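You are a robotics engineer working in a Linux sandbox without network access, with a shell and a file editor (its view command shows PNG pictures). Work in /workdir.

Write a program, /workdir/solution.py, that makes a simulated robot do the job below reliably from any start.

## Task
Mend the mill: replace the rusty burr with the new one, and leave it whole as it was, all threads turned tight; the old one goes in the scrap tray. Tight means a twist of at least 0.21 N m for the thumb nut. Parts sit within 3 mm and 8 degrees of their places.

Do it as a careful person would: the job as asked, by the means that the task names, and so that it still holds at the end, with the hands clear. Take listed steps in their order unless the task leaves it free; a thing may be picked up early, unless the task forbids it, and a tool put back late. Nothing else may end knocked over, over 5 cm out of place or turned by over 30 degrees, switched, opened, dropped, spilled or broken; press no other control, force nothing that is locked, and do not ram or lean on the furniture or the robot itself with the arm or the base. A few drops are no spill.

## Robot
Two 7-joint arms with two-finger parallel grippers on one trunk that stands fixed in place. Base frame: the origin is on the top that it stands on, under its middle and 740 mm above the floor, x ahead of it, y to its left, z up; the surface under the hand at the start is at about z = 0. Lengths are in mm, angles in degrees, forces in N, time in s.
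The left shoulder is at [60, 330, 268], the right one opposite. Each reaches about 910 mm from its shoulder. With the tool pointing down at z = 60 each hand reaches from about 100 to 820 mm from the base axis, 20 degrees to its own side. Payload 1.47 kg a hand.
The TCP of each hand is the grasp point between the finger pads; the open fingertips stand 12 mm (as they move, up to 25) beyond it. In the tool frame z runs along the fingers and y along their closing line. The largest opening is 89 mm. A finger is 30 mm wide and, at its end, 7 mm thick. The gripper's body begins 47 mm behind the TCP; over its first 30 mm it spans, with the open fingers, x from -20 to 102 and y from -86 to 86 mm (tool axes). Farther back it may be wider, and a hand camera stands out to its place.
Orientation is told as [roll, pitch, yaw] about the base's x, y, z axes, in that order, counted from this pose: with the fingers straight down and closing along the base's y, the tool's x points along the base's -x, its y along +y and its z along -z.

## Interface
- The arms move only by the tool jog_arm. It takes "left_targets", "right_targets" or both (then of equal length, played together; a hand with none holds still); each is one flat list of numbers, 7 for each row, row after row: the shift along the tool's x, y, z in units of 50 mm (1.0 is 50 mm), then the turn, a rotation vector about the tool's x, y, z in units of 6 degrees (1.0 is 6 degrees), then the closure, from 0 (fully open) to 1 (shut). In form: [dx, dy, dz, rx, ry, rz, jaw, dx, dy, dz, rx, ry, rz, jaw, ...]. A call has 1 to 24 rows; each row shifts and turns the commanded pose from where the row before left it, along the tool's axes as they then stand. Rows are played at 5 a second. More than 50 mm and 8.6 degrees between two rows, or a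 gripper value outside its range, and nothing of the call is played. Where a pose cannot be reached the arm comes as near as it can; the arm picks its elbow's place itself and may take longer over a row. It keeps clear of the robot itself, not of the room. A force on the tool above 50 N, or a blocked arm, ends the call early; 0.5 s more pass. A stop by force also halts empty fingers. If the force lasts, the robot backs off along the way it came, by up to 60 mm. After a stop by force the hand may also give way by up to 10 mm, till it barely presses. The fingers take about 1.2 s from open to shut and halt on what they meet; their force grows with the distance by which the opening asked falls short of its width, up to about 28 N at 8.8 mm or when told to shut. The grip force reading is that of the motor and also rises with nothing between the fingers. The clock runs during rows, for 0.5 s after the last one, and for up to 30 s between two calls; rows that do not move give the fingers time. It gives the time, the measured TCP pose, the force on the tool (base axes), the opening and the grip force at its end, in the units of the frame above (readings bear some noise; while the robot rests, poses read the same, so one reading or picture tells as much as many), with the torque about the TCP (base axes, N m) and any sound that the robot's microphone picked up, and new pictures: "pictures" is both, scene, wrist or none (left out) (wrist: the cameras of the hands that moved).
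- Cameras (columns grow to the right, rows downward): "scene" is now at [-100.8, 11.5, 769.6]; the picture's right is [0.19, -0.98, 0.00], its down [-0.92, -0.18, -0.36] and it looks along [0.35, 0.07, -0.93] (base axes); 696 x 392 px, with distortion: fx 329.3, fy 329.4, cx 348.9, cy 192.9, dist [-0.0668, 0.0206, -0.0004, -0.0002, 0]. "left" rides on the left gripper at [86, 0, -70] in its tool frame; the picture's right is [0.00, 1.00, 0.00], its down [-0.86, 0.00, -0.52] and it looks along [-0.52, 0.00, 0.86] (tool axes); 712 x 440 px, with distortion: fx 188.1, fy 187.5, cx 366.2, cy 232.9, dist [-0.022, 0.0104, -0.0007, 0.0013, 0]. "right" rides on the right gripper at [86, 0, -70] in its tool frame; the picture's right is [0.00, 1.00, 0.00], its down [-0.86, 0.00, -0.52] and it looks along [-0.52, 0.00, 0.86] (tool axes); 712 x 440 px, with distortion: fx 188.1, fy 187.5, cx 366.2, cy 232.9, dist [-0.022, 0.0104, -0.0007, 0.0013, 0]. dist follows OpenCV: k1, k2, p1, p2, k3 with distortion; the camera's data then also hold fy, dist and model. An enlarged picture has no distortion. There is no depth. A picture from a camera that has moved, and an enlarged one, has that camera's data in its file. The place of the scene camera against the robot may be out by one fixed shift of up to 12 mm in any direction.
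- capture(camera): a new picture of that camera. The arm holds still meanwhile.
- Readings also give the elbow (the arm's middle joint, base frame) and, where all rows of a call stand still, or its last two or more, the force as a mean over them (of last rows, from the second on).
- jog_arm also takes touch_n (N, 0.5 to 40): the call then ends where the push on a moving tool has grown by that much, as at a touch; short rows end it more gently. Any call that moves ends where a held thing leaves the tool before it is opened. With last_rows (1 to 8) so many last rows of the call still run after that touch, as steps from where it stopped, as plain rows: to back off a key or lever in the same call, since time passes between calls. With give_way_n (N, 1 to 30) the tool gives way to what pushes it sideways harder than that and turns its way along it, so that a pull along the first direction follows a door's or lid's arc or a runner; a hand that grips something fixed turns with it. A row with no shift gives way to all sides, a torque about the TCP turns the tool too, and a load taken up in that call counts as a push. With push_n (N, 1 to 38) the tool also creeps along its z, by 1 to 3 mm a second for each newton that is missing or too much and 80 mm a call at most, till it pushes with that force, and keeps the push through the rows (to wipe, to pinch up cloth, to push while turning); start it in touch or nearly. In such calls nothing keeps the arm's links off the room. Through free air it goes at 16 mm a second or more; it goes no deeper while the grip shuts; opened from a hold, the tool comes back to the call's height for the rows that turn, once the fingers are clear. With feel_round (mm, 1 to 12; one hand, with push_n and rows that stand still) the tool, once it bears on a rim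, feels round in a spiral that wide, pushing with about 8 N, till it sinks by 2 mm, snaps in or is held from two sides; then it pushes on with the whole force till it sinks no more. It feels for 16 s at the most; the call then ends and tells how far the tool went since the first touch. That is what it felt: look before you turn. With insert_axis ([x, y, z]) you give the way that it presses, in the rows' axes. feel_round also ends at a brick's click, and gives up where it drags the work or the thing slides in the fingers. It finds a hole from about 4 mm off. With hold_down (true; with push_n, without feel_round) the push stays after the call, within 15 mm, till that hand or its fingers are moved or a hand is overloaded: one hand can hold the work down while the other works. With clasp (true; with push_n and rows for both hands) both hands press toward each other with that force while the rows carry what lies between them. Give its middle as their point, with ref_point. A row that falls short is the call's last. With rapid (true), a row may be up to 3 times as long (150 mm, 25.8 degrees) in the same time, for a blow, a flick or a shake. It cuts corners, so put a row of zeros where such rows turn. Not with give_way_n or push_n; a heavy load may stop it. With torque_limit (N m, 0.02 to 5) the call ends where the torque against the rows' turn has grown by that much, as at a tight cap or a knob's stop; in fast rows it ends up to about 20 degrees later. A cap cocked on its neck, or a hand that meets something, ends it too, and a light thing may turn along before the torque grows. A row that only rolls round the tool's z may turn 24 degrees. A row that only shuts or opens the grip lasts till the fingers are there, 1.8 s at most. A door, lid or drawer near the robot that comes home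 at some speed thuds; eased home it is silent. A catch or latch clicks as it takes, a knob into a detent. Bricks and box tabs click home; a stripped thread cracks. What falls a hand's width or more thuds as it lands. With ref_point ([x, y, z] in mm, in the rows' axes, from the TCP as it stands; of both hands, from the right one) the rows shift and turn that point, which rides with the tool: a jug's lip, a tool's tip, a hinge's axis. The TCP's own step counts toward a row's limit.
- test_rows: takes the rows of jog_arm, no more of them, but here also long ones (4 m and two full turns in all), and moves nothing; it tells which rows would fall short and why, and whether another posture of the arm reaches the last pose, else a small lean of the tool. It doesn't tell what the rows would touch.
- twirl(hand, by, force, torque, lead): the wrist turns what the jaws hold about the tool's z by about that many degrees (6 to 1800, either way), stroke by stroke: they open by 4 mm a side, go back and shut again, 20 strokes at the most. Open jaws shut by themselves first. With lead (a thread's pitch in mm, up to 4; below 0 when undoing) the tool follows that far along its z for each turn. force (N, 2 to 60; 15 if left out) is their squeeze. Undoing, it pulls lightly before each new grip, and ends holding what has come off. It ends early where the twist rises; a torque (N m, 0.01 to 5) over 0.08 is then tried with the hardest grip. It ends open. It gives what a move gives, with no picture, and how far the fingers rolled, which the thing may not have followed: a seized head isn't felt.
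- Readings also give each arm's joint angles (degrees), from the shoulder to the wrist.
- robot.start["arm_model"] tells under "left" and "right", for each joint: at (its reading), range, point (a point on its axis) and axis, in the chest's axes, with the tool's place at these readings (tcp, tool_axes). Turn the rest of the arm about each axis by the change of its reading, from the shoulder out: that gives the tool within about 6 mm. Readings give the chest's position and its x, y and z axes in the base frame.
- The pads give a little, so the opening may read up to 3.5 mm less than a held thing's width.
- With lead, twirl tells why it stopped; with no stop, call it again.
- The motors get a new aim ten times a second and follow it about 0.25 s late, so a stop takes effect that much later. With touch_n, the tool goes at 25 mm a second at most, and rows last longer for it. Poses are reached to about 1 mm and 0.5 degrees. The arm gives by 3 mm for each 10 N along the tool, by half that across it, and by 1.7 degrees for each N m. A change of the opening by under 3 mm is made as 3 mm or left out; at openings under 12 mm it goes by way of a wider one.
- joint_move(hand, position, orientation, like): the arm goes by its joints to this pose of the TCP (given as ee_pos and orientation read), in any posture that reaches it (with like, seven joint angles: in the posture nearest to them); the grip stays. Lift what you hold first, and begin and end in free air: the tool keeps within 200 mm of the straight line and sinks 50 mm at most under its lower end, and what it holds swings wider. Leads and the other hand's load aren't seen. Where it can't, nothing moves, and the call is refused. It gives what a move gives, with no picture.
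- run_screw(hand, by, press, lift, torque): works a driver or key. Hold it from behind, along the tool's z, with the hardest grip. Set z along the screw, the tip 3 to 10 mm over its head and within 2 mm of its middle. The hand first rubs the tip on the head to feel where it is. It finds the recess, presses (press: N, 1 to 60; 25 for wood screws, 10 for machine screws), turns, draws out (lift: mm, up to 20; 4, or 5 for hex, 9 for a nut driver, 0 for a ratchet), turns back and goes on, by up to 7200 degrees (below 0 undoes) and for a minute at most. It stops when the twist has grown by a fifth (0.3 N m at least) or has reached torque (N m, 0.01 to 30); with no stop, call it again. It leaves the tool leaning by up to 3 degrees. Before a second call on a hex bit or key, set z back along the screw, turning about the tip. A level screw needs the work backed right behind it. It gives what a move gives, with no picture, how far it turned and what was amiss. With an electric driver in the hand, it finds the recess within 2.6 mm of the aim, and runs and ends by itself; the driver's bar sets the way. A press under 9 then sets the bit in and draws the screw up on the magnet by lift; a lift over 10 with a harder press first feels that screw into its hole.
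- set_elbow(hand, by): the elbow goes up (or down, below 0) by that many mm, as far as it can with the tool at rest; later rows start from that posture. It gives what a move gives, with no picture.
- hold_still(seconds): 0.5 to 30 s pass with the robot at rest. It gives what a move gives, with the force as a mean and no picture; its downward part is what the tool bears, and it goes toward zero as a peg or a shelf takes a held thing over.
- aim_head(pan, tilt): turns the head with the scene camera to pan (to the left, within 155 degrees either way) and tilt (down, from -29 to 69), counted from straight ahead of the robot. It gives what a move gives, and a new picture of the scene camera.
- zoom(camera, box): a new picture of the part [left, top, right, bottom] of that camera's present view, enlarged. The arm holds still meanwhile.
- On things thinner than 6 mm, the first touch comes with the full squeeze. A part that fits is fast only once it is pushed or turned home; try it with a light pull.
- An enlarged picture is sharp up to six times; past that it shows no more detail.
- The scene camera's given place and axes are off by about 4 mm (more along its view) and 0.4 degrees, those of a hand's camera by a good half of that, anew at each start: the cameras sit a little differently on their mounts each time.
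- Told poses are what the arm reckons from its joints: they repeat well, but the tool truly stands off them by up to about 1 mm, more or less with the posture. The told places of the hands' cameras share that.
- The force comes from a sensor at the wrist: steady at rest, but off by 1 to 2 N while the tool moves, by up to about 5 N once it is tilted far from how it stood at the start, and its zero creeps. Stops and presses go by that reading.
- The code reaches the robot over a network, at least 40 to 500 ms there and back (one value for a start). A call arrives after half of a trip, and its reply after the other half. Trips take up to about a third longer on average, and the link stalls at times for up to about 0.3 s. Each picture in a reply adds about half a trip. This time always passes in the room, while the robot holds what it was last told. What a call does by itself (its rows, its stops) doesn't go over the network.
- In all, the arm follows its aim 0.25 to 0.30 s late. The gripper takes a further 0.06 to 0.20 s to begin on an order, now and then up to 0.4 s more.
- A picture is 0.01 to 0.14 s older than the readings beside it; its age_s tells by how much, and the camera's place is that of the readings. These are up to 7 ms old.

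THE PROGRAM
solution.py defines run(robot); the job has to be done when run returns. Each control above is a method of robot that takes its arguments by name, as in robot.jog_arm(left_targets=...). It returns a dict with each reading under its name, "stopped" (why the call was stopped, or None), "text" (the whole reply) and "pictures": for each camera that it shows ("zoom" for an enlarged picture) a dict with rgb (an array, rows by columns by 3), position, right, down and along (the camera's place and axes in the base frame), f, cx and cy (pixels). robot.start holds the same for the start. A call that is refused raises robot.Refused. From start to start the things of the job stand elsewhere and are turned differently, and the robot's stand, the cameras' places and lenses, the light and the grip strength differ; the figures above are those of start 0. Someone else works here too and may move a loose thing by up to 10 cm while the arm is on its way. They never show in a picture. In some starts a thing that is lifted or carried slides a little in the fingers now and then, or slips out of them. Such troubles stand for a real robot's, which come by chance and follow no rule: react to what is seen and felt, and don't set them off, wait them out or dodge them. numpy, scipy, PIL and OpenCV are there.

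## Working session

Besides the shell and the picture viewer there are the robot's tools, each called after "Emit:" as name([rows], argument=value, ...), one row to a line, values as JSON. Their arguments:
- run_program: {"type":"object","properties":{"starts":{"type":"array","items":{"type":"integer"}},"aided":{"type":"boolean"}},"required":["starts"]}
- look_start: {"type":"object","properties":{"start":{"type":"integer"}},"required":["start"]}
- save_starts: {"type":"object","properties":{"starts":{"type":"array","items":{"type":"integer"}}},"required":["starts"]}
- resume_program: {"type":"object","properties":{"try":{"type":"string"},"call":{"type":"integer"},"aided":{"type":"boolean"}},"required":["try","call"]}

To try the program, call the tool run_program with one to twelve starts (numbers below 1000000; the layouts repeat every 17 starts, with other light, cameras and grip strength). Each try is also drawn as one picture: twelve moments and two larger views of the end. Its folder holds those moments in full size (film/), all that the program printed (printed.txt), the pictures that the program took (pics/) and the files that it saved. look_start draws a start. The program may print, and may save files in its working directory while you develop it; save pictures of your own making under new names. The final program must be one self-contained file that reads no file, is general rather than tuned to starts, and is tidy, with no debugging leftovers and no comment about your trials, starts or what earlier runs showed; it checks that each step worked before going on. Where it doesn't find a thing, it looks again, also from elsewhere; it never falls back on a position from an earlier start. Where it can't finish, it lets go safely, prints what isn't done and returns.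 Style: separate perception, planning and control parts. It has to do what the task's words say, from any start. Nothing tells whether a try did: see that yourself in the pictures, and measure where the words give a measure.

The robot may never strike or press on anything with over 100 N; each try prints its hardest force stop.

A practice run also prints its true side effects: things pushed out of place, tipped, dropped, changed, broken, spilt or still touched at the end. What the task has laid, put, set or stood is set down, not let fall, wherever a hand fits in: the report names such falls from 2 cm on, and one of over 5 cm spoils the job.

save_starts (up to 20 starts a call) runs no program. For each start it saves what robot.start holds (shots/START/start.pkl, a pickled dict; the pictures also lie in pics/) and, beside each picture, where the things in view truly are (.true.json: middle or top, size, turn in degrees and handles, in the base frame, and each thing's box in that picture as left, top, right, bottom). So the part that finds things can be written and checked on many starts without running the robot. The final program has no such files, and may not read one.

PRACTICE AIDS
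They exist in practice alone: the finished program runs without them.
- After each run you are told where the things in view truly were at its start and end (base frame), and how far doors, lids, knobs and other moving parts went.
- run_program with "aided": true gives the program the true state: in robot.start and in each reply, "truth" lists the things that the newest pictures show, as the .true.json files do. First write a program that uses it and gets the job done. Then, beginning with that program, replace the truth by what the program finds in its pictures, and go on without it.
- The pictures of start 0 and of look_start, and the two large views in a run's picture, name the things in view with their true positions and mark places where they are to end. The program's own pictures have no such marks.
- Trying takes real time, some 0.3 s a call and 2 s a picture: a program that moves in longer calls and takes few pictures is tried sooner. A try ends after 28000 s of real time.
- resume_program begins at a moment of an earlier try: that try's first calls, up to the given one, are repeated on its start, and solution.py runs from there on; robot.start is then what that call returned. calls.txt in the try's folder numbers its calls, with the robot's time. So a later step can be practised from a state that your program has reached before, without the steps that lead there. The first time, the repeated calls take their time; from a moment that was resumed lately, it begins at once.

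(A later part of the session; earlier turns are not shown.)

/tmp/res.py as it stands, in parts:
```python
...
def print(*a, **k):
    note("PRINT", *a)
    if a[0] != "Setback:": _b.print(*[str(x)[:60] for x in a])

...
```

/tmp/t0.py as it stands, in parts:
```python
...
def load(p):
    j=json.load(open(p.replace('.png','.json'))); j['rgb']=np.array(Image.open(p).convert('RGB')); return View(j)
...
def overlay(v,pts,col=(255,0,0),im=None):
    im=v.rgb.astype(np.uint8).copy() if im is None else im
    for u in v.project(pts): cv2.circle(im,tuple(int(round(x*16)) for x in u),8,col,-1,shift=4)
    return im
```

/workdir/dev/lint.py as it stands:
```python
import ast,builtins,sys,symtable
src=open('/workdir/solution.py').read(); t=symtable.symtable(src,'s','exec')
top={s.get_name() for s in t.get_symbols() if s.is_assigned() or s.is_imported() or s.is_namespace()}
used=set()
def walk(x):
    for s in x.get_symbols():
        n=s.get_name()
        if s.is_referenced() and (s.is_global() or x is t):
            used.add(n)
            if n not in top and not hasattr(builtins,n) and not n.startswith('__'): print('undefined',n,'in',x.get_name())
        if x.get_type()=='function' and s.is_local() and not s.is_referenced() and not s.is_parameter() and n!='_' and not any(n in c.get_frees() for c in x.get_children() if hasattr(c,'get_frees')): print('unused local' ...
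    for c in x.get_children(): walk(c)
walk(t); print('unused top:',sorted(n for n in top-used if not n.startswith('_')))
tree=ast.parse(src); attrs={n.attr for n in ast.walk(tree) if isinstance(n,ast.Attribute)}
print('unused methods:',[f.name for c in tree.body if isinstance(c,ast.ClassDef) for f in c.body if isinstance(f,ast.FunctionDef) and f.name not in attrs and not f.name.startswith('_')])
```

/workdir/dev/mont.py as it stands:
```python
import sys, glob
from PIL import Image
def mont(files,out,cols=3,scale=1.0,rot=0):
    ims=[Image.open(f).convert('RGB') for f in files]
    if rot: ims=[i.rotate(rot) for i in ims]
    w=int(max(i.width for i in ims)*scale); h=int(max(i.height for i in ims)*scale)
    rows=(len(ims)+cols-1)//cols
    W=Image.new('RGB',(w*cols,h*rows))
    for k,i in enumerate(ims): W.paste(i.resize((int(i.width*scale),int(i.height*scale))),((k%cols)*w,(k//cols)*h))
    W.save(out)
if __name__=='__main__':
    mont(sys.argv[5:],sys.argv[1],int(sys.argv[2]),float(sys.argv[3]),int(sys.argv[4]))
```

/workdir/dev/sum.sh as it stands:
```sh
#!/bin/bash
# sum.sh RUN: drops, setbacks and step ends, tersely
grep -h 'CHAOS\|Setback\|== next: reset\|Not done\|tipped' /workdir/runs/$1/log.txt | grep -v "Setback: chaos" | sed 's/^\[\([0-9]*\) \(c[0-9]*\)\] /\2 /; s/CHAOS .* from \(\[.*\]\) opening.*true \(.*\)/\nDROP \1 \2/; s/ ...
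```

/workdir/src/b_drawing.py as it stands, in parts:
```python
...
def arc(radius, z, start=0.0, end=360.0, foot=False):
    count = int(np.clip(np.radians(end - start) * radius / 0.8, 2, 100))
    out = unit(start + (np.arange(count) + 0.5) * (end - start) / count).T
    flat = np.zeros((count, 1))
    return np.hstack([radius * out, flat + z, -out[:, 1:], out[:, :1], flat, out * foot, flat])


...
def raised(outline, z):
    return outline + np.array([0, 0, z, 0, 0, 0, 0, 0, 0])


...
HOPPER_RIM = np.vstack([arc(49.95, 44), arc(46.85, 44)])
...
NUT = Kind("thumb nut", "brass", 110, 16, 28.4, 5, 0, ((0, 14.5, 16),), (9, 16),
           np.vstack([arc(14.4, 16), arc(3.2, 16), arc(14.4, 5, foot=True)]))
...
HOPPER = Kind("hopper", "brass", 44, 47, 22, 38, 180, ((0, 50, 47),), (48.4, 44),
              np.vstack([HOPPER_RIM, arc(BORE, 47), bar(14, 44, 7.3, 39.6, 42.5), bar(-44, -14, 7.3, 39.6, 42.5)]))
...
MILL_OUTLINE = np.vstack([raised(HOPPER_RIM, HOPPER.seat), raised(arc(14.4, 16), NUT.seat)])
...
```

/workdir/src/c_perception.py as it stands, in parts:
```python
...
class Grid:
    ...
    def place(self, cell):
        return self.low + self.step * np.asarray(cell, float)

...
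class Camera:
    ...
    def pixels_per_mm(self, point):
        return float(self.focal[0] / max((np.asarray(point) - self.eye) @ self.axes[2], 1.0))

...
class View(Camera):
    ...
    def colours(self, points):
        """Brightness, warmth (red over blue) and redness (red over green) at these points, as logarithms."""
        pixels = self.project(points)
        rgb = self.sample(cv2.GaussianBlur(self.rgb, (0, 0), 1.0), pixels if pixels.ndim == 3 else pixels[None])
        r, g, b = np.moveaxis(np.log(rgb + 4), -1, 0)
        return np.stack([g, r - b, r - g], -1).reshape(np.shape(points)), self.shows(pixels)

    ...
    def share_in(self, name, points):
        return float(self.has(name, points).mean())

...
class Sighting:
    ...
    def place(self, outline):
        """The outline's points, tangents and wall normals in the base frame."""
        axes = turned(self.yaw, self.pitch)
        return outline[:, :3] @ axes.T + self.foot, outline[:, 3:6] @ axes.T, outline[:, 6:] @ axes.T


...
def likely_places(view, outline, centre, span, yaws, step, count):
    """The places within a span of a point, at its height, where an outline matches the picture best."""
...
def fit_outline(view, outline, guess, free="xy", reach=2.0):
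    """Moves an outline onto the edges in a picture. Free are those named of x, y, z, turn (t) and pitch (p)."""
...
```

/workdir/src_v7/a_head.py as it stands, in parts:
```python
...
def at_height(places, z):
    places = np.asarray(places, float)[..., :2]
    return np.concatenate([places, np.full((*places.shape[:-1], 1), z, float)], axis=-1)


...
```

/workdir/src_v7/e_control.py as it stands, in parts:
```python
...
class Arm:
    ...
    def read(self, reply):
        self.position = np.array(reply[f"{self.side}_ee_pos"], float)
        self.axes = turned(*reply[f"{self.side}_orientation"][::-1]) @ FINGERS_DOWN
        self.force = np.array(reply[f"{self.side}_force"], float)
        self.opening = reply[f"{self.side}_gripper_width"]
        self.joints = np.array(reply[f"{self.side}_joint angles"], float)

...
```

```bash
cd /workdir; ls runs | tail -1; dev/sum.sh $(ls runs | tail -1)
```

```text
064_start152
c158 ;DROP [ 369. -468. 32.] ((370 -466 5) -114 0);c170 OK;c180 fingers are not round notched collar
c210 DROP [ 325. -429. 32.] ((321 -447 5) -82 0);c235 NATURAL;c267 OK
c283 DROP [ 211. -316. 133.] ((207 -335 93) 92 180);c331 OK;c350 NATURAL;c384 tip;c413 tip
c445 DROP [ 431. -471. 32.] ((441 -456 5) 149 0);c476 OK;c486 NATURAL
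c510 DROP [ 343. -444. 32.] ((342 -432 5) 158 0);c521 OK
c541 DROP [ 341. -432. 29.] ((341 -431 5) 158 0);c573 OK
c589 DROP [ 261. -373. 111.] ((261 -374 5) 139 0);c600 OK;c611 fingers touched something over notched collar
c639 DROP [ 291. -413. 33.] ((292 -413 5) 166 0);c672 OK
c688 DROP [ 371. -472. 32.] ((370 -472 5) -110 0);c700 OK
c720 DROP [ 301. -407. 40.] ((301 -407 5) 162 0);
```

```bash
cd /workdir; cat dev/build.sh; dev/build.sh | tail -8
```

```text
#!/bin/bash
# build.sh [extra dev files...]
cd /workdir; cat src/*.py dev/debug.py "$@" > solution.py; python3 dev/lint.py; python3 -c "import ast;ast.parse(open('/workdir/solution.py').read())"; wc -l solution.py
unused local axes in tray_stances
unused local marks in route
unused local words in moves
unused local mill in turn_crank
unused local heading in turn_crank
unused top: ['BURR_SOLIDS', 'CRANK_SOLIDS', 'restored', 'size', 'true']
unused methods: []
2062 solution.py
```

Emit:
run_program(starts=[170,171,172,173,174,175,176,177,178,179,180,181], aided=true)

```text
start 170: the program ran to its end; ended at 786 s after 438 calls; force stops 0; side effects: none; picture: runs/065_start170/film.png
truly, at the start (base frame, mm): new burr middle [105.0, -14.0, 20.0], turned -28.0 degrees; brass hopper middle [212.0, -100.0, 68.0], turned -90.0 degrees; notched collar middle [212.0, -100.0, 96.0], turned -90.0 degrees; mill crank middle [212.0, -145.0, 121.0], turned -90.0 degrees; thumb nut middle [212.0, -100.0, 118.0], turned -90.0 degrees; rusty burr middle [212.0, -100.0, 46.0], turned -90.0 degrees; scrap tray top [247.0, 167.0, 4.0], turned 88.0 degrees; leaflet middle [512.0, -68.0, 133.0], turned -92.0 degrees; scrap tray middle [247.0, 167.0, 13.0], turned 88.0 degrees
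truly, at the end (base frame, mm): new burr middle [212.0, -100.0, 46.0], turned -28.0 degrees; brass hopper middle [212.0, -101.0, 68.0], turned -90.0 degrees; notched collar middle [212.0, -100.0, 96.0], turned -93.0 degrees; mill crank middle [211.0, -145.0, 121.0], turned -92.0 degrees; thumb nut middle [212.0, -100.0, 118.0], turned 108.0 degrees; rusty burr middle [250.0, 167.0, 24.0], turned -59.0 degrees; scrap tray top [247.0, 167.0, 4.0], turned 88.0 degrees; scrap tray middle [247.0, 167.0, 13.0], turned 88.0 degrees; leaflet middle [512.0, -68.0, 133.0], turned -92.0 degrees
The mill is mended.

start 171: the program ran to its end; ended at 516 s after 404 calls; force stops 0; side effects: none; picture: runs/065_start171/film.png
truly, at the start (base frame, mm): new burr middle [146.0, 200.0, 20.0], turned -38.0 degrees; brass hopper middle [150.0, 62.0, 68.0], turned -135.0 degrees; notched collar middle [150.0, 62.0, 96.0], turned -135.0 degrees; mill crank middle [118.0, 30.0, 121.0], turned -135.0 degrees; thumb nut middle [150.0, 62.0, 118.0], turned -135.0 degrees; rusty burr middle [150.0, 62.0, 46.0], turned -135.0 degrees; scrap tray top [272.0, 233.0, 4.0], turned 127.0 degrees; leaflet middle [487.0, 76.0, 133.0], turned -116.0 degrees
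truly, at the end (base frame, mm): new burr middle [160.0, 266.0, 20.0], turned -52.0 degrees; brass bush middle [239.0, -240.0, 8.0], turned -134.0 degrees; brass hopper middle [379.0, 340.0, 24.0], turned -58.0 degrees; notched collar middle [220.0, -160.0, 5.0], turned -161.0 degrees; mill crank middle [84.0, -187.0, 21.0], turned -143.0 degrees; thumb nut middle [159.0, -79.0, 8.0], turned -152.0 degrees; rusty burr middle [270.0, 231.0, 24.0], turned -61.0 degrees; scrap tray top [272.0, 233.0, 4.0], turned 127.0 degrees; leaflet middle [487.0, 76.0, 133.0], turned -116.0 degrees; scrap tray middle [272.0, 233.0, 13.0], turned 127.0 degrees
Setback: the fingers are not round the new burr
Setback: the right hand finds no way to its place for the new burr
Setback: the right hand finds no way to its place for the new burr
Setback: the left hand finds no way to its place for the new burr
Setback: neither hand gets to the new burr as it stands
Setback: the right hand finds no way to its place for the new burr
Setback: the right hand finds no way to its place for the new burr
Setback: the left hand finds no way to its place for the new burr
Setback: neither hand gets to the new burr as it stands
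Setback: the right hand finds no way to its place for the new burr
Setback: the right hand finds no way to its place for the new burr
Setback: the left hand finds no way to its place for the new burr
Not done: put on the new burr; put on the bush; put on the hopper; put on the notched collar; put on the crank

start 172: the program ran to its end; ended at 957 s after 580 calls; force stops 0; side effects: none; picture: runs/065_start172/film.png
truly, at the start (base frame, mm): new burr middle [268.0, 41.0, 20.0], turned 11.0 degrees; brass bush middle [212.0, -100.0, 74.0], turned -90.0 degrees; brass hopper middle [212.0, -100.0, 68.0], turned -90.0 degrees; notched collar middle [212.0, -100.0, 96.0], turned -90.0 degrees; mill crank middle [212.0, -145.0, 121.0], turned -90.0 degrees; thumb nut middle [212.0, -100.0, 118.0], turned -90.0 degrees; rusty burr middle [212.0, -100.0, 46.0], turned -90.0 degrees; scrap tray top [254.0, 323.0, 4.0], turned 141.0 degrees; leaflet middle [512.0, 31.0, 133.0], turned -75.0 degrees; scrap tray middle [254.0, 323.0, 13.0], turned 141.0 degrees
truly, at the end (base frame, mm): new burr middle [212.0, -100.0, 46.0], turned 48.0 degrees; brass hopper middle [212.0, -100.0, 68.0], turned -90.0 degrees; notched collar middle [212.0, -100.0, 96.0], turned -91.0 degrees; mill crank middle [211.0, -145.0, 121.0], turned -91.0 degrees; thumb nut middle [212.0, -100.0, 118.0], turned -103.0 degrees; rusty burr middle [260.0, 319.0, 24.0], turned -29.0 degrees; scrap tray top [254.0, 323.0, 4.0], turned 141.0 degrees; scrap tray middle [254.0, 323.0, 13.0], turned 141.0 degrees
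Setback: stopped in row 6 (left hand): the held thing left the tool; the commanded pose is now the measured one
Setback: stopped in row 7 (left hand): the held thing left the tool; the commanded pose is now the measured one
The mill is mended.

start 173: the program ran to its end; ended at 775 s after 487 calls; force stops 0; side effects: none; picture: runs/065_start173/film.png
truly, at the start (base frame, mm): new burr middle [479.0, 273.0, 20.0], turned 60.0 degrees; brass bush middle [150.0, 62.0, 74.0], turned -135.0 degrees; brass hopper middle [150.0, 62.0, 68.0], turned -135.0 degrees; notched collar middle [150.0, 62.0, 96.0], turned -135.0 degrees; mill crank middle [118.0, 30.0, 121.0], turned -135.0 degrees; thumb nut middle [150.0, 62.0, 118.0], turned -135.0 degrees; rusty burr middle [150.0, 62.0, 46.0], turned -135.0 degrees; scrap tray top [279.0, 200.0, 4.0], turned -46.0 degrees; leaflet middle [524.0, 65.0, 133.0], turned -141.0 degrees; scrap tray middle [279.0, 200.0, 13.0], turned -46.0 degrees
truly, at the end (base frame, mm): new burr middle [150.0, 62.0, 46.0], turned -46.0 degrees; brass bush middle [150.0, 62.0, 74.0], turned -140.0 degrees; brass hopper middle [150.0, 62.0, 68.0], turned -134.0 degrees; notched collar middle [150.0, 62.0, 96.0], turned -137.0 degrees; mill crank middle [118.0, 31.0, 121.0], turned -137.0 degrees; thumb nut middle [150.0, 62.0, 118.0], turned -81.0 degrees; rusty burr middle [277.0, 198.0, 24.0], turned -32.0 degrees; scrap tray top [279.0, 200.0, 4.0], turned -46.0 degrees; scrap tray middle [279.0, 200.0, 13.0], turned -46.0 degrees; leaflet middle [524.0, 65.0, 133.0], turned -141.0 degrees
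The mill is mended.

start 174: the program ran to its end; ended at 732 s after 455 calls; force stops 0; side effects: none; picture: runs/065_start174/film.png
truly, at the start (base frame, mm): new burr middle [203.0, 129.0, 20.0], turned 59.0 degrees; brass bush middle [212.0, -200.0, 74.0], turned -90.0 degrees; brass hopper middle [212.0, -200.0, 68.0], turned -90.0 degrees; notched collar middle [212.0, -200.0, 96.0], turned -90.0 degrees; mill crank middle [212.0, -245.0, 121.0], turned -90.0 degrees; thumb nut middle [212.0, -200.0, 118.0], turned -90.0 degrees; rusty burr middle [212.0, -200.0, 46.0], turned -90.0 degrees; scrap tray top [165.0, -3.0, 4.0], turned -155.0 degrees; leaflet middle [513.0, -74.0, 133.0], turned -83.0 degrees
truly, at the end (base frame, mm): new burr middle [212.0, -200.0, 46.0], turned 24.0 degrees; brass hopper middle [213.0, -200.0, 68.0], turned -90.0 degrees; notched collar middle [212.0, -200.0, 96.0], turned -91.0 degrees; mill crank middle [211.0, -245.0, 121.0], turned -92.0 degrees; thumb nut middle [212.0, -200.0, 118.0], turned 100.0 degrees; rusty burr middle [167.0, -5.0, 24.0], turned 1.0 degrees; scrap tray top [165.0, -3.0, 4.0], turned -155.0 degrees; scrap tray middle [165.0, -3.0, 13.0], turned -155.0 degrees; leaflet middle [513.0, -74.0, 133.0], turned -83.0 degrees
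Setback: stopped in row 8 (right hand): the held thing left the tool; the commanded pose is now the measured one
The mill is mended.

start 175: the program ran to its end; ended at 773 s after 502 calls; force stops 0; side effects: none; picture: runs/065_start175/film.png
truly, at the start (base frame, mm): new burr middle [215.0, -94.0, 20.0], turned 111.0 degrees; brass hopper middle [212.0, -250.0, 68.0], turned -90.0 degrees; notched collar middle [212.0, -250.0, 96.0], turned -90.0 degrees; mill crank middle [212.0, -295.0, 121.0], turned -90.0 degrees; thumb nut middle [212.0, -250.0, 118.0], turned -90.0 degrees; rusty burr middle [212.0, -250.0, 46.0], turned -90.0 degrees; scrap tray top [115.0, 166.0, 4.0], turned -3.0 degrees; leaflet middle [504.0, -85.0, 133.0], turned -94.0 degrees
truly, at the end (base frame, mm): new burr middle [212.0, -250.0, 46.0], turned 82.0 degrees; brass hopper middle [212.0, -250.0, 68.0], turned -90.0 degrees; notched collar middle [212.0, -250.0, 96.0], turned -30.0 degrees; mill crank middle [211.0, -295.0, 121.0], turned -92.0 degrees; thumb nut middle [212.0, -250.0, 118.0], turned 105.0 degrees; rusty burr middle [114.0, 167.0, 24.0], turned -52.0 degrees; scrap tray top [115.0, 166.0, 4.0], turned -3.0 degrees; scrap tray middle [115.0, 166.0, 13.0], turned -3.0 degrees
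Setback: stopped in row 8 (right hand): the held thing left the tool; the commanded pose is now the measured one
Setback: stopped in row 8 (right hand): the held thing left the tool; the commanded pose is now the measured one
The mill is mended.

start 176: the program ran to its end; ended at 694 s after 425 calls; force stops 0; side effects: none; picture: runs/065_start176/film.png
truly, at the start (base frame, mm): new burr middle [163.0, -8.0, 20.0], turned -109.0 degrees; brass bush middle [262.0, -200.0, 74.0], turned -90.0 degrees; brass hopper middle [262.0, -200.0, 68.0], turned -90.0 degrees; notched collar middle [262.0, -200.0, 96.0], turned -90.0 degrees; mill crank middle [262.0, -245.0, 121.0], turned -90.0 degrees; thumb nut middle [262.0, -200.0, 118.0], turned -90.0 degrees; rusty burr middle [262.0, -200.0, 46.0], turned -90.0 degrees; scrap tray top [238.0, 202.0, 4.0], turned -80.0 degrees; leaflet middle [523.0, 43.0, 133.0], turned -71.0 degrees
truly, at the end (base frame, mm): new burr middle [263.0, -200.0, 46.0], turned -83.0 degrees; brass hopper middle [262.0, -200.0, 68.0], turned -90.0 degrees; notched collar middle [262.0, -200.0, 96.0], turned -91.0 degrees; mill crank middle [262.0, -245.0, 121.0], turned -91.0 degrees; thumb nut middle [262.0, -200.0, 118.0], turned 111.0 degrees; rusty burr middle [243.0, 208.0, 24.0], turned -59.0 degrees; scrap tray top [238.0, 202.0, 4.0], turned -80.0 degrees; scrap tray middle [238.0, 202.0, 13.0], turned -80.0 degrees; leaflet middle [523.0, 43.0, 133.0], turned -71.0 degrees
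The mill is mended.

start 177: the program ran to its end; ended at 769 s after 429 calls; force stops 0; side effects: none; picture: runs/065_start177/film.png
truly, at the start (base frame, mm): new burr middle [222.0, -23.0, 20.0], turned -86.0 degrees; brass hopper middle [262.0, -200.0, 68.0], turned -90.0 degrees; notched collar middle [262.0, -200.0, 96.0], turned -90.0 degrees; mill crank middle [262.0, -245.0, 121.0], turned -90.0 degrees; thumb nut middle [262.0, -200.0, 118.0], turned -90.0 degrees; rusty burr middle [262.0, -200.0, 46.0], turned -90.0 degrees; scrap tray top [159.0, 150.0, 4.0], turned -92.0 degrees; leaflet middle [561.0, -136.0, 133.0], turned -108.0 degrees
truly, at the end (base frame, mm): new burr middle [262.0, -200.0, 46.0], turned -116.0 degrees; brass hopper middle [262.0, -200.0, 68.0], turned -90.0 degrees; notched collar middle [262.0, -200.0, 96.0], turned -91.0 degrees; mill crank middle [261.0, -245.0, 121.0], turned -92.0 degrees; thumb nut middle [262.0, -200.0, 118.0], turned 109.0 degrees; rusty burr middle [159.0, 152.0, 24.0], turned -28.0 degrees; scrap tray top [159.0, 150.0, 4.0], turned -92.0 degrees; scrap tray middle [159.0, 150.0, 13.0], turned -92.0 degrees
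The mill is mended.

start 178: the program ran to its end; ended at 322 s after 189 calls; force stops 0; side effects: none; picture: runs/065_start178/film.png
truly, at the start (base frame, mm): new burr middle [266.0, 41.0, 20.0], turned -126.0 degrees; brass hopper middle [150.0, 62.0, 68.0], turned -135.0 degrees; notched collar middle [150.0, 62.0, 96.0], turned -135.0 degrees; mill crank middle [118.0, 30.0, 121.0], turned -135.0 degrees; thumb nut middle [150.0, 62.0, 118.0], turned -135.0 degrees; rusty burr middle [150.0, 62.0, 46.0], turned -135.0 degrees; scrap tray top [227.0, 261.0, 4.0], turned 108.0 degrees; leaflet middle [451.0, -32.0, 133.0], turned -124.0 degrees; scrap tray middle [227.0, 261.0, 13.0], turned 108.0 degrees
truly, at the end (base frame, mm): new burr middle [266.0, 41.0, 20.0], turned -126.0 degrees; brass hopper middle [150.0, 62.0, 68.0], turned -135.0 degrees; notched collar middle [150.0, 62.0, 96.0], turned -135.0 degrees; mill crank middle [118.0, 30.0, 121.0], turned -135.0 degrees; thumb nut middle [150.0, 62.0, 118.0], turned -135.0 degrees; rusty burr middle [150.0, 62.0, 46.0], turned -135.0 degrees; scrap tray top [227.0, 261.0, 4.0], turned 108.0 degrees
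Setback: the mill is not where it was seen
Setback: the mill is not where it was seen
Setback: the mill is not where it was seen
Setback: the mill is not where it was seen
Setback: the mill is not where it was seen
Setback: the mill is not where it was seen
Setback: the mill is not where it was seen
Setback: the mill is not where it was seen
Setback: the mill is not where it was seen
Setback: the mill is not where it was seen
Setback: the mill is not where it was seen
Setback: the mill is not where it was seen
Not done: measure the mill; lay the thumb nut aside; lay the crank aside; lay the notched collar aside; lay th

start 179: the program ran to its end; ended at 906 s after 490 calls; force stops 0; side effects: none; picture: runs/065_start179/film.png
truly, at the start (base frame, mm): new burr middle [249.0, 35.0, 20.0], turned 65.0 degrees; brass bush middle [212.0, -300.0, 74.0], turned -90.0 degrees; brass hopper middle [212.0, -300.0, 68.0], turned -90.0 degrees; notched collar middle [212.0, -300.0, 96.0], turned -90.0 degrees; mill crank middle [212.0, -345.0, 121.0], turned -90.0 degrees; thumb nut middle [212.0, -300.0, 118.0], turned -90.0 degrees; rusty burr middle [212.0, -300.0, 46.0], turned -90.0 degrees; scrap tray top [135.0, -113.0, 4.0], turned 147.0 degrees; leaflet middle [493.0, -260.0, 133.0], turned -100.0 degrees; scrap tray middle [135.0, -113.0, 13.0], turned 147.0 degrees
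truly, at the end (base frame, mm): new burr middle [212.0, -300.0, 46.0], turned 67.0 degrees; brass bush middle [213.0, -300.0, 74.0], turned -90.0 degrees; brass hopper middle [212.0, -300.0, 68.0], turned -91.0 degrees; notched collar middle [212.0, -300.0, 96.0], turned -93.0 degrees; mill crank middle [210.0, -345.0, 121.0], turned -93.0 degrees; thumb nut middle [212.0, -300.0, 118.0], turned 99.0 degrees; rusty burr middle [137.0, -113.0, 24.0], turned -89.0 degrees; scrap tray top [135.0, -113.0, 4.0], turned 147.0 degrees; scrap tray middle [135.0, -113.0, 13.0], turned 147.0 degrees
Setback: the fingers are not round the new burr
The mill is mended.

start 180: the program ran to its end; ended at 909 s after 489 calls; force stops 0; side effects: none; picture: runs/065_start180/film.png
truly, at the start (base frame, mm): new burr middle [278.0, -192.0, 20.0], turned -179.0 degrees; brass bush middle [262.0, -350.0, 74.0], turned -90.0 degrees; brass hopper middle [262.0, -350.0, 68.0], turned -90.0 degrees; notched collar middle [262.0, -350.0, 96.0], turned -90.0 degrees; mill crank middle [262.0, -395.0, 121.0], turned -90.0 degrees; thumb nut middle [262.0, -350.0, 118.0], turned -90.0 degrees; rusty burr middle [262.0, -350.0, 46.0], turned -90.0 degrees; scrap tray top [160.0, 25.0, 4.0], turned -179.0 degrees; leaflet middle [529.0, -116.0, 133.0], turned -102.0 degrees; scrap tray middle [160.0, 25.0, 13.0], turned -179.0 degrees
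truly, at the end (base frame, mm): new burr middle [262.0, -350.0, 46.0], turned 68.0 degrees; brass hopper middle [262.0, -350.0, 68.0], turned -90.0 degrees; notched collar middle [262.0, -350.0, 96.0], turned -89.0 degrees; mill crank middle [262.0, -395.0, 121.0], turned -91.0 degrees; thumb nut middle [262.0, -350.0, 118.0], turned 104.0 degrees; rusty burr middle [161.0, 26.0, 24.0], turned -60.0 degrees; scrap tray top [160.0, 25.0, 4.0], turned -179.0 degrees; scrap tray middle [160.0, 25.0, 13.0], turned -179.0 degrees
Setback: stopped in row 11 (right hand): the held thing left the tool; the commanded pose is now the measured one
Setback: the fingers did not meet the hopper
The mill is mended.

start 181: the program ran to its end; ended at 899 s after 480 calls; force stops 0; side effects: none; picture: runs/065_start181/film.png
truly, at the start (base frame, mm): new burr middle [269.0, 389.0, 20.0], turned 144.0 degrees; brass hopper middle [150.0, 62.0, 68.0], turned -135.0 degrees; notched collar middle [150.0, 62.0, 96.0], turned -135.0 degrees; mill crank middle [118.0, 30.0, 121.0], turned -135.0 degrees; thumb nut middle [150.0, 62.0, 118.0], turned -135.0 degrees; rusty burr middle [150.0, 62.0, 46.0], turned -135.0 degrees; scrap tray top [250.0, 183.0, 4.0], turned -55.0 degrees; leaflet middle [500.0, 63.0, 133.0], turned -125.0 degrees; scrap tray middle [250.0, 183.0, 13.0], turned -55.0 degrees
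truly, at the end (base frame, mm): new burr middle [150.0, 62.0, 46.0], turned -171.0 degrees; brass bush middle [150.0, 62.0, 74.0], turned -141.0 degrees; brass hopper middle [149.0, 62.0, 68.0], turned -135.0 degrees; notched collar middle [150.0, 62.0, 96.0], turned -137.0 degrees; mill crank middle [118.0, 31.0, 121.0], turned -136.0 degrees; thumb nut middle [150.0, 62.0, 118.0], turned -83.0 degrees; rusty burr middle [253.0, 184.0, 24.0], turned -97.0 degrees; scrap tray top [250.0, 183.0, 4.0], turned -55.0 degrees; scrap tray middle [250.0, 183.0, 13.0], turned -55.0 degrees; leaflet middle [500.0, 63.0, 133.0], turned -125.0 degrees
The mill is mended.
```

```bash
cd /workdir; head -20 runs/065_start178/log.txt | cut -c1-200; head -30 runs/065_start178/calls.txt | cut -c1-150; ls runs/065_start178/pics | head -30; cat dev/t0.py dev/pc.py
```

```text
[11 c9] survey 3 [144.64  64.96   7.99] [224.4  265.68   0.  ] [264.74  44.61   0.  ]
[11 c9] == next: measure the mill
[28 c15] way thumb nut False 11 20.11 [ 50. -39.  21. 157.  15.  61.  62.]
[37 c24] survey 3 [144.58  64.96   8.09] [224.33 265.79   0.  ] [264.78  44.61   0.  ]
[37 c24] PRINT Setback: the mill is not where it was seen
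[53 c30] way thumb nut False 11 20.38 [ 50. -39.  21. 157.  15.  61.  62.]
[63 c39] survey 3 [144.58  64.96   8.09] [224.35 265.75   0.  ] [264.79  44.64   0.  ]
[63 c39] PRINT Setback: the mill is not where it was seen
[80 c45] way thumb nut False 10 14.56 [ 50. -39.  21. 157.  15.  61.  62.]
[90 c54] survey 3 [144.58  64.96   8.07] [224.33 265.77   0.  ] [264.8   44.62   0.  ]
[90 c54] PRINT Setback: the mill is not where it was seen
[105 c60] way thumb nut False 11 20.31 [ 50. -38.  21. 156.  15.  61.  62.]
[115 c69] survey 3 [144.58  64.96   8.07] [224.33 265.77   0.  ] [264.8   44.62   0.  ]
[115 c69] PRINT Setback: the mill is not where it was seen
[131 c75] way thumb nut False 10 14.79 [ 51. -38.  20. 156.  14.  61.  62.]
[141 c84] survey 3 [144.58  64.96   8.07] [224.33 265.73   0.  ] [264.81  44.62   0.  ]
[141 c84] PRINT Setback: the mill is not where it was seen
[157 c90] way thumb nut False 10 14.99 [ 50. -39.  21. 157.  15.  61.  62.]
[166 c99] survey 3 [144.59  64.96   8.07] [224.34 265.73   0.  ] [264.81  44.64   0.  ]
[166 c99] PRINT Setback: the mill is not where it was seen
1 0.1 s test_rows
2 1.3 s jog_arm
3 5.2 s joint_move
4 5.3 s test_rows
5 6.4 s jog_arm
6 9.9 s joint_move
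7 11.3 s aim_head
8 11.7 s zoom
9 14.2 s zoom
10 19.7 s joint_move
11 20.9 s hold_still
12 21.1 s capture
13 23.0 s jog_arm
14 23.5 s test_rows
15 27.5 s jog_arm
16 28.8 s joint_move
17 30.0 s hold_still
18 30.2 s zoom
19 30.7 s test_rows
20 32.6 s jog_arm
21 35.8 s joint_move
22 36.9 s aim_head
23 37.2 s zoom
24 39.6 s zoom
25 43.6 s hold_still
26 46.6 s joint_move
27 47.8 s hold_still
28 48.0 s capture
29 48.7 s test_rows
30 52.6 s jog_arm
000_left.json
000_left.png
000_right.json
000_right.png
000_scene.json
000_scene.png
008_scene.json
008_scene.png
009_zoom.json
009_zoom.png
010_zoom.json
010_zoom.png
014_left.json
014_left.png
021_zoom.json
021_zoom.png
026_scene.json
026_scene.png
027_zoom.json
027_zoom.png
028_zoom.json
028_zoom.png
033_left.json
033_left.png
040_zoom.json
040_zoom.png
045_scene.json
045_scene.png
046_zoom.json
046_zoom.png
import sys; sys.path.insert(0,'/workdir/dev')
import glob, json
code=''.join(open(f).read() for f in sorted(glob.glob('/workdir/src/*.py')))
exec(code); note=lambda *a: None
from PIL import Image
def load(p):
    j=json.load(open(p.replace('.png','.json'))); j['rgb']=np.array(Image.open(p).convert('RGB')); return View(j)
np.set_printoptions(precision=2,suppress=True)
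def overlay(v,pts,col=(255,0,0),im=None):
    im=v.rgb.astype(np.uint8).copy() if im is None else im
    for u in v.project(pts): cv2.circle(im,tuple(int(round(x*16)) for x in u),8,col,-1,shift=4)
    return im
# pc.py run cols scale call...: the pictures that these calls took
import sys,glob,re,subprocess
d='/workdir/runs/'+sys.argv[1]
calls=[l.split() for l in open(d+'/calls.txt') if l[:1].isdigit()]
shots=[int(c[0]) for c in calls if c[3] in('zoom','capture','aim_head')]
files=[f for f in sorted(glob.glob(d+'/pics/*.png'),key=lambda f:int(f.split('/')[-1].split('_')[0])) if not f.split('/')[-1].startswith('000')]
shots=shots[len(shots)-len(files):]
pick=[files[max(i for i,s in enumerate(shots) if s<=int(c))] for c in sys.argv[4:]]
print([f.split('/')[-1] for f in pick])
subprocess.run(['python3','/workdir/dev/mont.py','/tmp/a.png',sys.argv[2],sys.argv[3],'0',*pick])
```

View /workdir/runs/065_start178/pics/021_zoom.png

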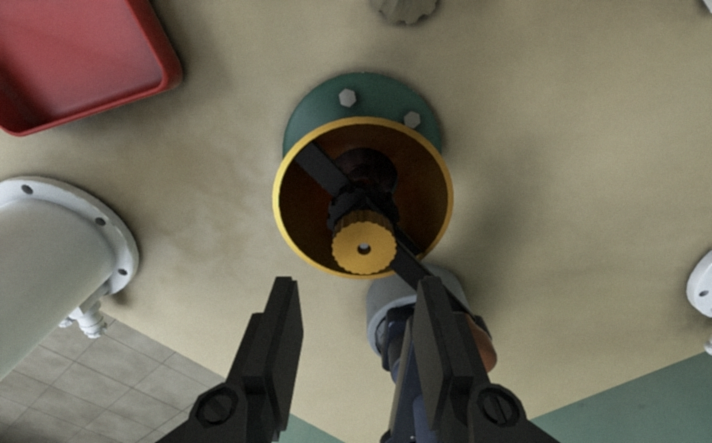

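```bash
cd /workdir; cat > /tmp/t.py <<'E'
exec(open('/workdir/dev/t0.py').read())
v=load('/workdir/runs/065_start178/pics/021_zoom.png')
print(v.eye, v.table_colour)
c=np.array([144.64,64.96,8])
g=likely_places(v, MILL_OUTLINE, at_height(c,0), 50,[0.0],1.2,count=5)
for s in g:
    f=fit_outline(v,MILL_OUTLINE,s,'xyz')
    ring=Sighting(f.foot+(0,0,NUT.seat),0).place(arc(*NUT.face))[0]
    print(s.foot,round(s.support,2),f.foot,round(f.support,2),v.share_in('brass',ring), np.median(v.colours(ring)[0]-v.table_colour,0))
E
python3 /tmp/t.py
```

```text
[231.5  68.3 250. ] [4.89 0.23 0.04]
[146.24  61.76   0.  ] 0.77 [144.32  61.9   -2.94] 0.41 1.0 [-0.16  0.77  0.21]
[172.64  60.56   0.  ] 0.27 [170.05  61.3   -6.63] 0.16 0.0 [-2.24  0.07  0.12]
[166.64  64.16   0.  ] 0.25 [166.76  63.63   1.48] 0.19 0.2714285714285714 [-1.65 -0.12  0.01]
```

```bash
cd /workdir; cat > /tmp/t.py <<'E'
exec(open('/workdir/dev/t0.py').read())
v=load('/workdir/runs/065_start178/pics/021_zoom.png')
s=Sighting(np.array([146.24,61.76,0]),0)
for name,o in (('rim',raised(HOPPER_RIM,HOPPER.seat)),('outer',raised(arc(49.95,44),44)),('inner',raised(arc(46.85,44),44)),('nut',raised(arc(14.4,16),110)),('all',MILL_OUTLINE)):
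    for free in ('xy','xyz'):
        f=fit_outline(v,o,s,free); print(name,free,f.foot,round(f.support,2))
f=fit_outline(v,MILL_OUTLINE,s,'xyz')
im=overlay(v,f.place(MILL_OUTLINE)[0])
Image.fromarray(im[100:300,250:480]).resize((920,800),Image.LANCZOS).save('/tmp/a.png')
print(v.pixels_per_mm(np.array([150,62,100])))
E
python3 /tmp/t.py; cat runs/065_start178/pics/021_zoom.json | head -c 600; grep -h "\] mill " runs/065_*/log.txt | cut -c1-150
```

```text
rim xy [146.56  59.87   0.  ] 0.34
rim xyz [144.31  61.89  -3.33] 0.49
outer xy [145.68  60.82   0.  ] 0.33
outer xyz [144.3   61.89  -3.42] 0.88
inner xy [148.3   62.58   0.  ] 0.24
inner xyz [149.72  62.29   6.85] 0.88
nut xy [144.94  60.84   0.  ] 0.39
nut xyz [150.27  62.37   7.83] 0.99
all xy [145.31  60.99   0.  ] 0.26
all xyz [144.32  61.9   -2.94] 0.41
1.8356449546167262
{"position": [231.5, 68.3, 250.0], "right": [0.0458, -0.999, -0.0002], "down": [-0.8543, -0.0392, 0.5183], "along": [-0.5177, -0.0236, -0.8552], "f": 313.2, "cx": 358.7, "cy": 228.0, "age_s": 0.029}[49 c37] mill left [ 211.85 -100.14    0.  ] [ 0.28  0.17 -0.04] 0.06 4 (-15.54 224.46)
[80 c59] mill left [ 211.78 -100.14    0.  ] [-0.12 -0.52  0.  ] 0.20 5 (-15.54 224.46)
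[45 c37] mill left [150.39  62.03   0.  ] [-1.21  0.61 -0.33] 0.12 5 (-296.10 -146.10)
[63 c56] mill left [150.37  61.89   0.  ] [0.08 0.16 0.  ] 0.10 5 (-296.10 -146.10)
[41 c37] mill left [212.2  -99.91   0.  ] [-1.49  0.45  3.18] 0.18 4 (-15.47 224.53)
[67 c59] mill left [212.02 -99.89   0.  ] [ 0.3   0.35 -0.  ] 0.30 5 (-15.47 224.53)
[47 c38] mill left [150.6   63.41   0.  ] [-1.27 -0.79 -1.93] 0.08 4 (-296.03 -146.03)
[65 c58] mill left [150.87  63.05   0.  ] [ 0.16 -0.05  0.  ] 0.23 5 (-296.03 -146.03)
[40 c36] mill right [ 212.26 -199.94    0.  ] [ 1.88  0.03 -2.74] 0.14 5 (-264.42 -24.42)
[66 c58] mill right [ 212.14 -199.87    0.  ] [-0.2  -0.06 -0.  ] 0.18 5 (-264.42 -24.42)
[40 c36] mill right [ 212.42 -250.16    0.  ] [ 0.39 -0.26 -1.4 ] 0.14 5 (-277.41 -37.41)
[64 c58] mill right [ 212.22 -249.94    0.  ] [-0.37 -0.12 -0.  ] 0.28 5 (-277.41 -37.41)
[38 c36] mill right [ 262.3  -200.22    0.  ] [-0.23 -1.95 -1.61] 0.63 5 (-272.79 -32.79)
[64 c58] mill right [ 261.93 -199.99    0.  ] [ 0.15  0.06 -0.  ] 0.44 5 (-272.79 -32.79)
[46 c36] mill right [ 261.94 -199.95    0.  ] [1.98 1.65 0.21] 0.16 5 (-271.91 -31.91)
[77 c58] mill right [ 261.85 -200.17    0.  ] [ 0.5  -0.17  0.  ] 0.07 5 (-271.91 -31.91)
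[47 c36] mill right [ 212.03 -300.05    0.  ] [ 4.23 -2.52 -4.44] 0.26 5 (-294.69 -54.69)
[79 c58] mill right [ 211.95 -300.12    0.  ] [ 0.12 -0.04 -0.  ] 0.11 5 (-294.69 -54.69)
[48 c36] mill right [ 262.22 -350.16    0.  ] [-1.7  -1.14  2.17] 0.09 5 (49.03 289.03)
[77 c57] mill right [ 262.14 -350.11    0.  ] [-0.26  0.04 -0.  ] 0.16 5 (49.03 289.03)
[54 c37] mill left [150.01  62.12   0.  ] [ 1.53 -0.45  0.53] 0.13 4 (-296.73 -146.73)
[78 c57] mill left [149.85  62.     0.  ] [-0.02  0.2  -0.  ] 0.06 5 (-296.73 -146.73)
```

View /tmp/a.png

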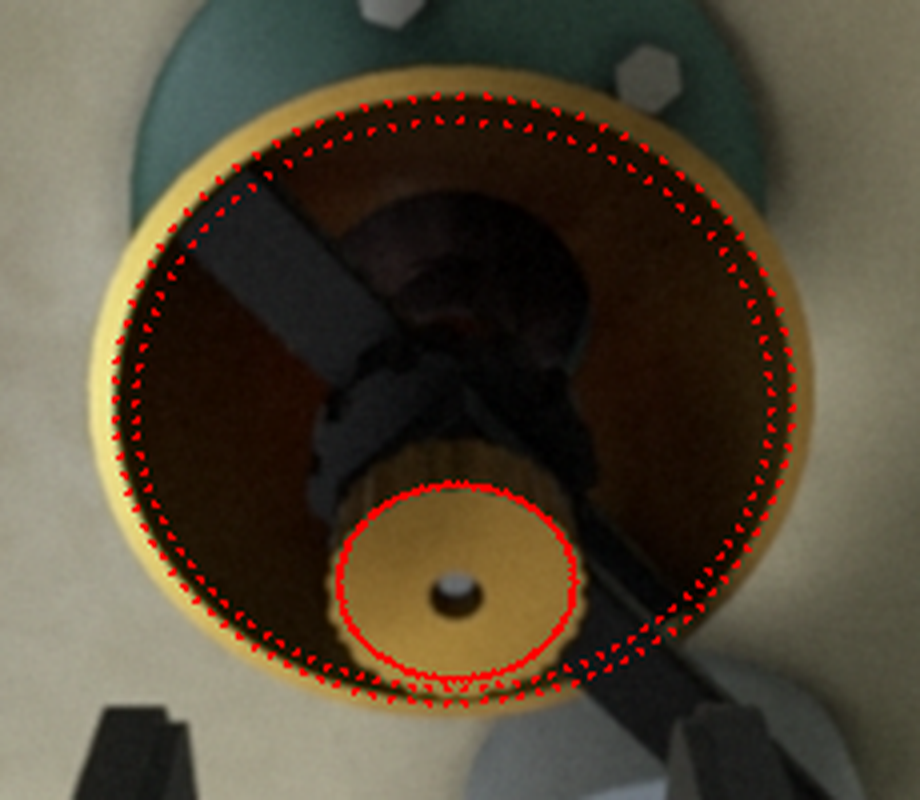

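```bash
cd /workdir; awk '/next: put on the new/{f=1} f{print}' runs/065_start171/log.txt | cut -c1-170 | head -50; cat dev/debug.py
```

```text
[358 c223] == next: put on the new burr
[377 c233] way new burr False 15 25.52 [ 80.  16.   2. 107.  -1.  56. 113.]
[378 c235] spot new burr ([149.86 200.99   0.  ] [18.2 -1.   0. ] 0.00 0.80 None)
[380 c237] way new burr False 2 49.22 [ 79.  17.   2. 107.  -0.  56. 111.]
[387 c241] between new burr None
[387 c241] PRINT Setback: the fingers are not round the new burr
[396 c246] way new burr False 12 18.73 [ 68.  18.  14. 107.  -5.  57.  24.]
[398 c249] spot new burr ([159.38 272.44   0.  ] [ 9.52 71.45  0.  ] 0.00 0.93 None)
[400 c251]   test: right hand would fall short: row 6, 7, 8 (row 6: the arm would meet the other arm; short by 7.0 mm and 0.0 degrees; no clear posture reaches the last 
[400 c252]   test: right hand would fall short: row 7, 8, 9 (row 7: the arm would meet the other arm; short by 7.0 mm and 1.0 degrees; no clear posture reaches the last 
[400 c253]   test: right hand would fall short: row 20, 21, 22 (row 20: the arm would meet the other arm; short by 9.0 mm and 2.0 degrees; no clear posture reaches the l
[400 c254]   test: right hand would fall short: row 5, 6, 7, 8 (row 5: the arm would meet the other arm; short by 4.0 mm and 1.0 degrees; no clear posture reaches the la
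[400 c255]   test: right hand would fall short: row 8, 9, 10, 11 (row 8: the arm would meet the other arm; short by 7.0 mm and 4.0 degrees; no clear posture reaches the 
[400 c256]   test: right hand would fall short: row 14, 15, 16, 17, 18, 19 (row 14: the arm would meet the other arm; short by 9.0 mm and 3.0 degrees; no clear posture r
[400 c257]   test: right hand would fall short: row 11, 12, 13 (row 11: the arm would meet the other arm; short by 9.0 mm and 3.0 degrees; no clear posture reaches the l
[400 c258]   test: right hand would fall short: row 12, 13, 14 (row 12: the arm would meet the other arm; short by 24.0 mm and 2.0 degrees; no clear posture reaches the 
[400 c259]   test: right hand would fall short: row 12, 13, 14, 15, 16 (row 12: the arm would meet the other arm; short by 18.0 mm and 6.0 degrees; no clear posture reac
[400 c260]   test: right hand would fall short: row 16, 17, 18, 19 (row 16: the arm would meet the other arm; short by 6.0 mm and 1.0 degrees; no clear posture reaches t
[400 c260] PRINT Setback: the right hand finds no way to its place for the new burr
[405 c264]   test: right hand would fall short: row 6, 7, 8 (row 6: the arm would meet the other arm; short by 7.0 mm and 0.0 degrees; no clear posture reaches the last 
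[405 c265]   test: right hand would fall short: row 7, 8, 9 (row 7: the arm would meet the other arm; short by 7.0 mm and 1.0 degrees; no clear posture reaches the last 
[405 c266]   test: right hand would fall short: row 20, 21, 22 (row 20: the arm would meet the other arm; short by 9.0 mm and 2.0 degrees; no clear posture reaches the l
[405 c267]   test: right hand would fall short: row 5, 6, 7, 8 (row 5: the arm would meet the other arm; short by 5.0 mm and 2.0 degrees; no clear posture reaches the la
[405 c268]   test: right hand would fall short: row 8, 9, 10, 11 (row 8: the arm would meet the other arm; short by 7.0 mm and 4.0 degrees; no clear posture reaches the 
[405 c269]   test: right hand would fall short: row 10, 11, 12, 13, 14, 15, 16, 17, 18, 19 (row 10: the arm would meet the other arm; short by 5.0 mm and 7.0 degrees; no
[405 c270]   test: right hand would fall short: row 11, 12, 13 (row 11: the arm would meet the other arm; short by 9.0 mm and 3.0 degrees; no clear posture reaches the l
[405 c271]   test: right hand would fall short: row 12, 13, 14 (row 12: the arm would meet the other arm; short by 24.0 mm and 2.0 degrees; no clear posture reaches the 
[405 c272]   test: right hand would fall short: row 12, 13, 14, 15, 16 (row 12: the arm would meet the other arm; short by 19.0 mm and 7.0 degrees; no clear posture reac
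[405 c273]   test: right hand would fall short: row 16, 17, 18, 19 (row 16: the arm would meet the other arm; short by 7.0 mm and 1.0 degrees; no clear posture reaches t
[405 c273] PRINT Setback: the right hand finds no way to its place for the new burr
[417 c279]   test: left hand would fall short: row 12, 13 (row 12: the arm would meet the robot's body; short by 80.0 mm and 0.0 degrees; no clear posture reaches the la
[417 c280]   test: left hand would fall short: row 14, 15 (row 14: the arm would meet the robot's body; short by 101.0 mm and 0.0 degrees; no clear posture reaches the l
[417 c281]   test: left hand would fall short: row 21, 22 (row 21: the arm would meet the robot's body; short by 92.0 mm and 0.0 degrees; no clear posture reaches the la
[417 c282]   test: left hand would fall short: row 19, 20 (row 19: the arm would meet the robot's body; short by 106.0 mm and 0.0 degrees; no clear posture reaches the l
[417 c283]   test: left hand would fall short: row 16, 17 (row 16: the arm would meet the robot's body; short by 114.0 mm and 0.0 degrees; no clear posture reaches the l
[417 c284]   test: left hand would fall short: row 17, 18 (row 17: the arm would meet the robot's body; short by 103.0 mm and 0.0 degrees; no clear posture reaches the l
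[417 c285]   test: left hand would fall short: row 21, 22 (row 21: the arm would meet the robot's body; short by 85.0 mm and 0.0 degrees; no clear posture reaches the la
[417 c286]   test: left hand would fall short: row 8, 9 (row 8: the arm would meet the robot's body; short by 62.0 mm and 0.0 degrees; no clear posture reaches the last 
[417 c287]   test: left hand would fall short: row 10, 11 (row 10: the arm would meet the robot's body; short by 65.0 mm and 0.0 degrees; no clear posture reaches the la
[417 c288]   test: left hand would fall short: row 10, 11 (row 10: the arm would meet the robot's body; short by 46.0 mm and 0.0 degrees; no clear posture reaches the la
[417 c288] PRINT Setback: the left hand finds no way to its place for the new burr
[420 c289] PRINT Setback: neither hand gets to the new burr as it stands
[435 c296] way new burr False 9 8.92 [ 77.  22.   4. 100.  -2.  58.   1.]
[438 c300] way new burr False 2 8.92 [ 77.  22.   4. 100.  -2.  58.   1.]
[441 c304] way new burr False 2 8.92 [ 77.  22.   4. 100.  -2.  58.   1.]
[442 c306] adrift new burr [160.38 280.94  38.  ]
[445 c308]   test: right hand would fall short: row 10, 11, 12 (row 10: the arm would meet the other arm; short by 7.0 mm and 0.0 degrees; no clear posture reaches the l
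[445 c309]   test: right hand would fall short: row 20, 21, 22 (row 20: the arm would meet the other arm; short by 14.0 mm and 3.0 degrees; no clear posture reaches the 
[445 c310]   test: right hand would fall short: row 8, 9, 10, 11 (row 8: the arm would meet the other arm; short by 6.0 mm and 3.0 degrees; no clear posture reaches the 
[445 c311]   test: right hand would fall short: row 19, 20, 21, 22 (row 19: the arm would meet the other arm; short by 6.0 mm and 0.0 degrees; no clear posture reaches t


# ---- development only
np.set_printoptions(precision=2, suppress=True, linewidth=200)
_T = [0.0]
def _f(x):
    if isinstance(x, (float, np.floating)): return f"{x:.2f}"
    if isinstance(x, (list, tuple)): return "(" + " ".join(map(_f, x)) + ")"
    return str(x)
def note(*a): print(f"[{_T[0]:.0f} c{_N[0]}]", *map(_f, a))
_N = [0]
class _Spy:
    def __init__(s, r): s._r = r
    def __getattr__(s, k):
        v = getattr(s._r, k)
        if k in ("start", "Refused"): return v
        def call(**kw):
            _N[0] += 1
            try: out = v(**kw)
            except s._r.Refused as e:
                note("REFUSED", k, str(e)[:200]); raise
            _T[0] = out.get("time", _T[0])
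            if k == "test_rows" and "fall short" in out["text"]: note("  test:", out["text"][:150])
            if k != "test_rows":
                extra = [t for t in out["text"].split("\n") if any(w in t for w in ("sound", "heard", "thud", "click", "crack", "out of reach"))]
                if extra: note("  !!", extra)
                if out["stopped"] and "asked" not in out["stopped"]: note("  STOP", out["stopped"])
            return out
        return call
_run = run
def run(robot): _run(_Spy(robot))

import pickle as _pk, sys as _sys, types as _ty, io as _io
_KINDS = {k.name: k for k in (NUT, CRANK, COLLAR, HOPPER, BUSH, OLD_BURR, NEW_BURR)}
_CLS = {c.__name__: c for c in (Arm, Reach, Part, Bench, Sighting, Camera, View)}
_LIES = [l for ls in LIES.values() for l in ls] + [OVERTURNED[COLLAR], OVERTURNED[BUSH]] + list(ADRIFT.values()) + [TILTED_HOPPER, OVERTURNED[HOPPER], LEVEL_HOPPER]
def _enc(o):
    if isinstance(o, Lie): return ("__lie", _LIES.index(o))
    if isinstance(o, Kind): return ("__kind", o.name)
    if type(o).__name__ in _CLS: return ("__obj", type(o).__name__, {k: _enc(v) for k, v in vars(o).items() if k != "robot"})
    if isinstance(o, dict): return ("__dict", type(o) is Counter, [(_enc(k), _enc(v)) for k, v in o.items()])
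    if isinstance(o, (list, tuple)): return ("__seq", isinstance(o, tuple), [_enc(v) for v in o])
    return o
def _dec(o):
    if not isinstance(o, tuple): return o
    if o[0] == "__kind": return _KINDS[o[1]]
    if o[0] == "__lie": return _LIES[o[1]]
    if o[0] == "__obj":
        x = object.__new__(_CLS[o[1]]); o[1] == "Part" and setattr(x, "misses", []); x.__dict__.update({k: _dec(v) for k, v in o[2].items()}); return x
    if o[0] == "__dict":
        d = {_dec(k): _dec(v) for k, v in o[2]}; return Counter(d) if o[1] else d
    s = [_dec(v) for v in o[2]]; return tuple(s) if o[1] else s
def checkpoint(job):
    st = dict(arms=job.arms, arm=job.arms.index(job.arm), worker=job.arms.index(job.worker), balks=job.balks, bench=job.bench,
              stroke=job.stroke, left=len(job.steps), n=_N[0])
    _pk.dump(_enc(st), open(f"state_{_N[0]}.pkl", "wb"))
    note("== next:", job.steps[0][0] if job.steps else "end")
def restored(robot, blob):
    st = _dec(_pk.loads(blob)); robot = _Spy(robot); _N[0] = st["n"]
    class R: start = dict(pictures={})
    A = Arm.__init__; Arm.__init__ = lambda *a: None
    job = Repair(R); Arm.__init__ = A
    job.robot, job.arms = robot, st["arms"]
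    for a in job.arms: a.robot = robot
    job.arm, job.worker = job.arms[st["arm"]], job.arms[st["worker"]]
    job.balks, job.bench, job.stroke = st["balks"], st["bench"], st["stroke"]
    job.steps = job.steps[len(job.steps) - st["left"]:]
    return job
def true(job, name):
    r = job.robot._r.capture(camera="scene") if False else job.robot.capture(camera=job.arm.side)
    t = r.get("truth") or []
    t = t.get("things", t) if isinstance(t, dict) else t
    return next((x for x in t if x.get("name") == name), None)
import builtins as _b
_LOG = []
def note(*a): _LOG.append(f"[{_T[0]:.0f} c{_N[0]}] " + " ".join(map(_f, a))); open("log.txt", "a").write(_LOG[-1] + "\n")
def print(*a, **k): note("PRINT", *a); _b.print(*[str(x)[:110] for x in a])
```

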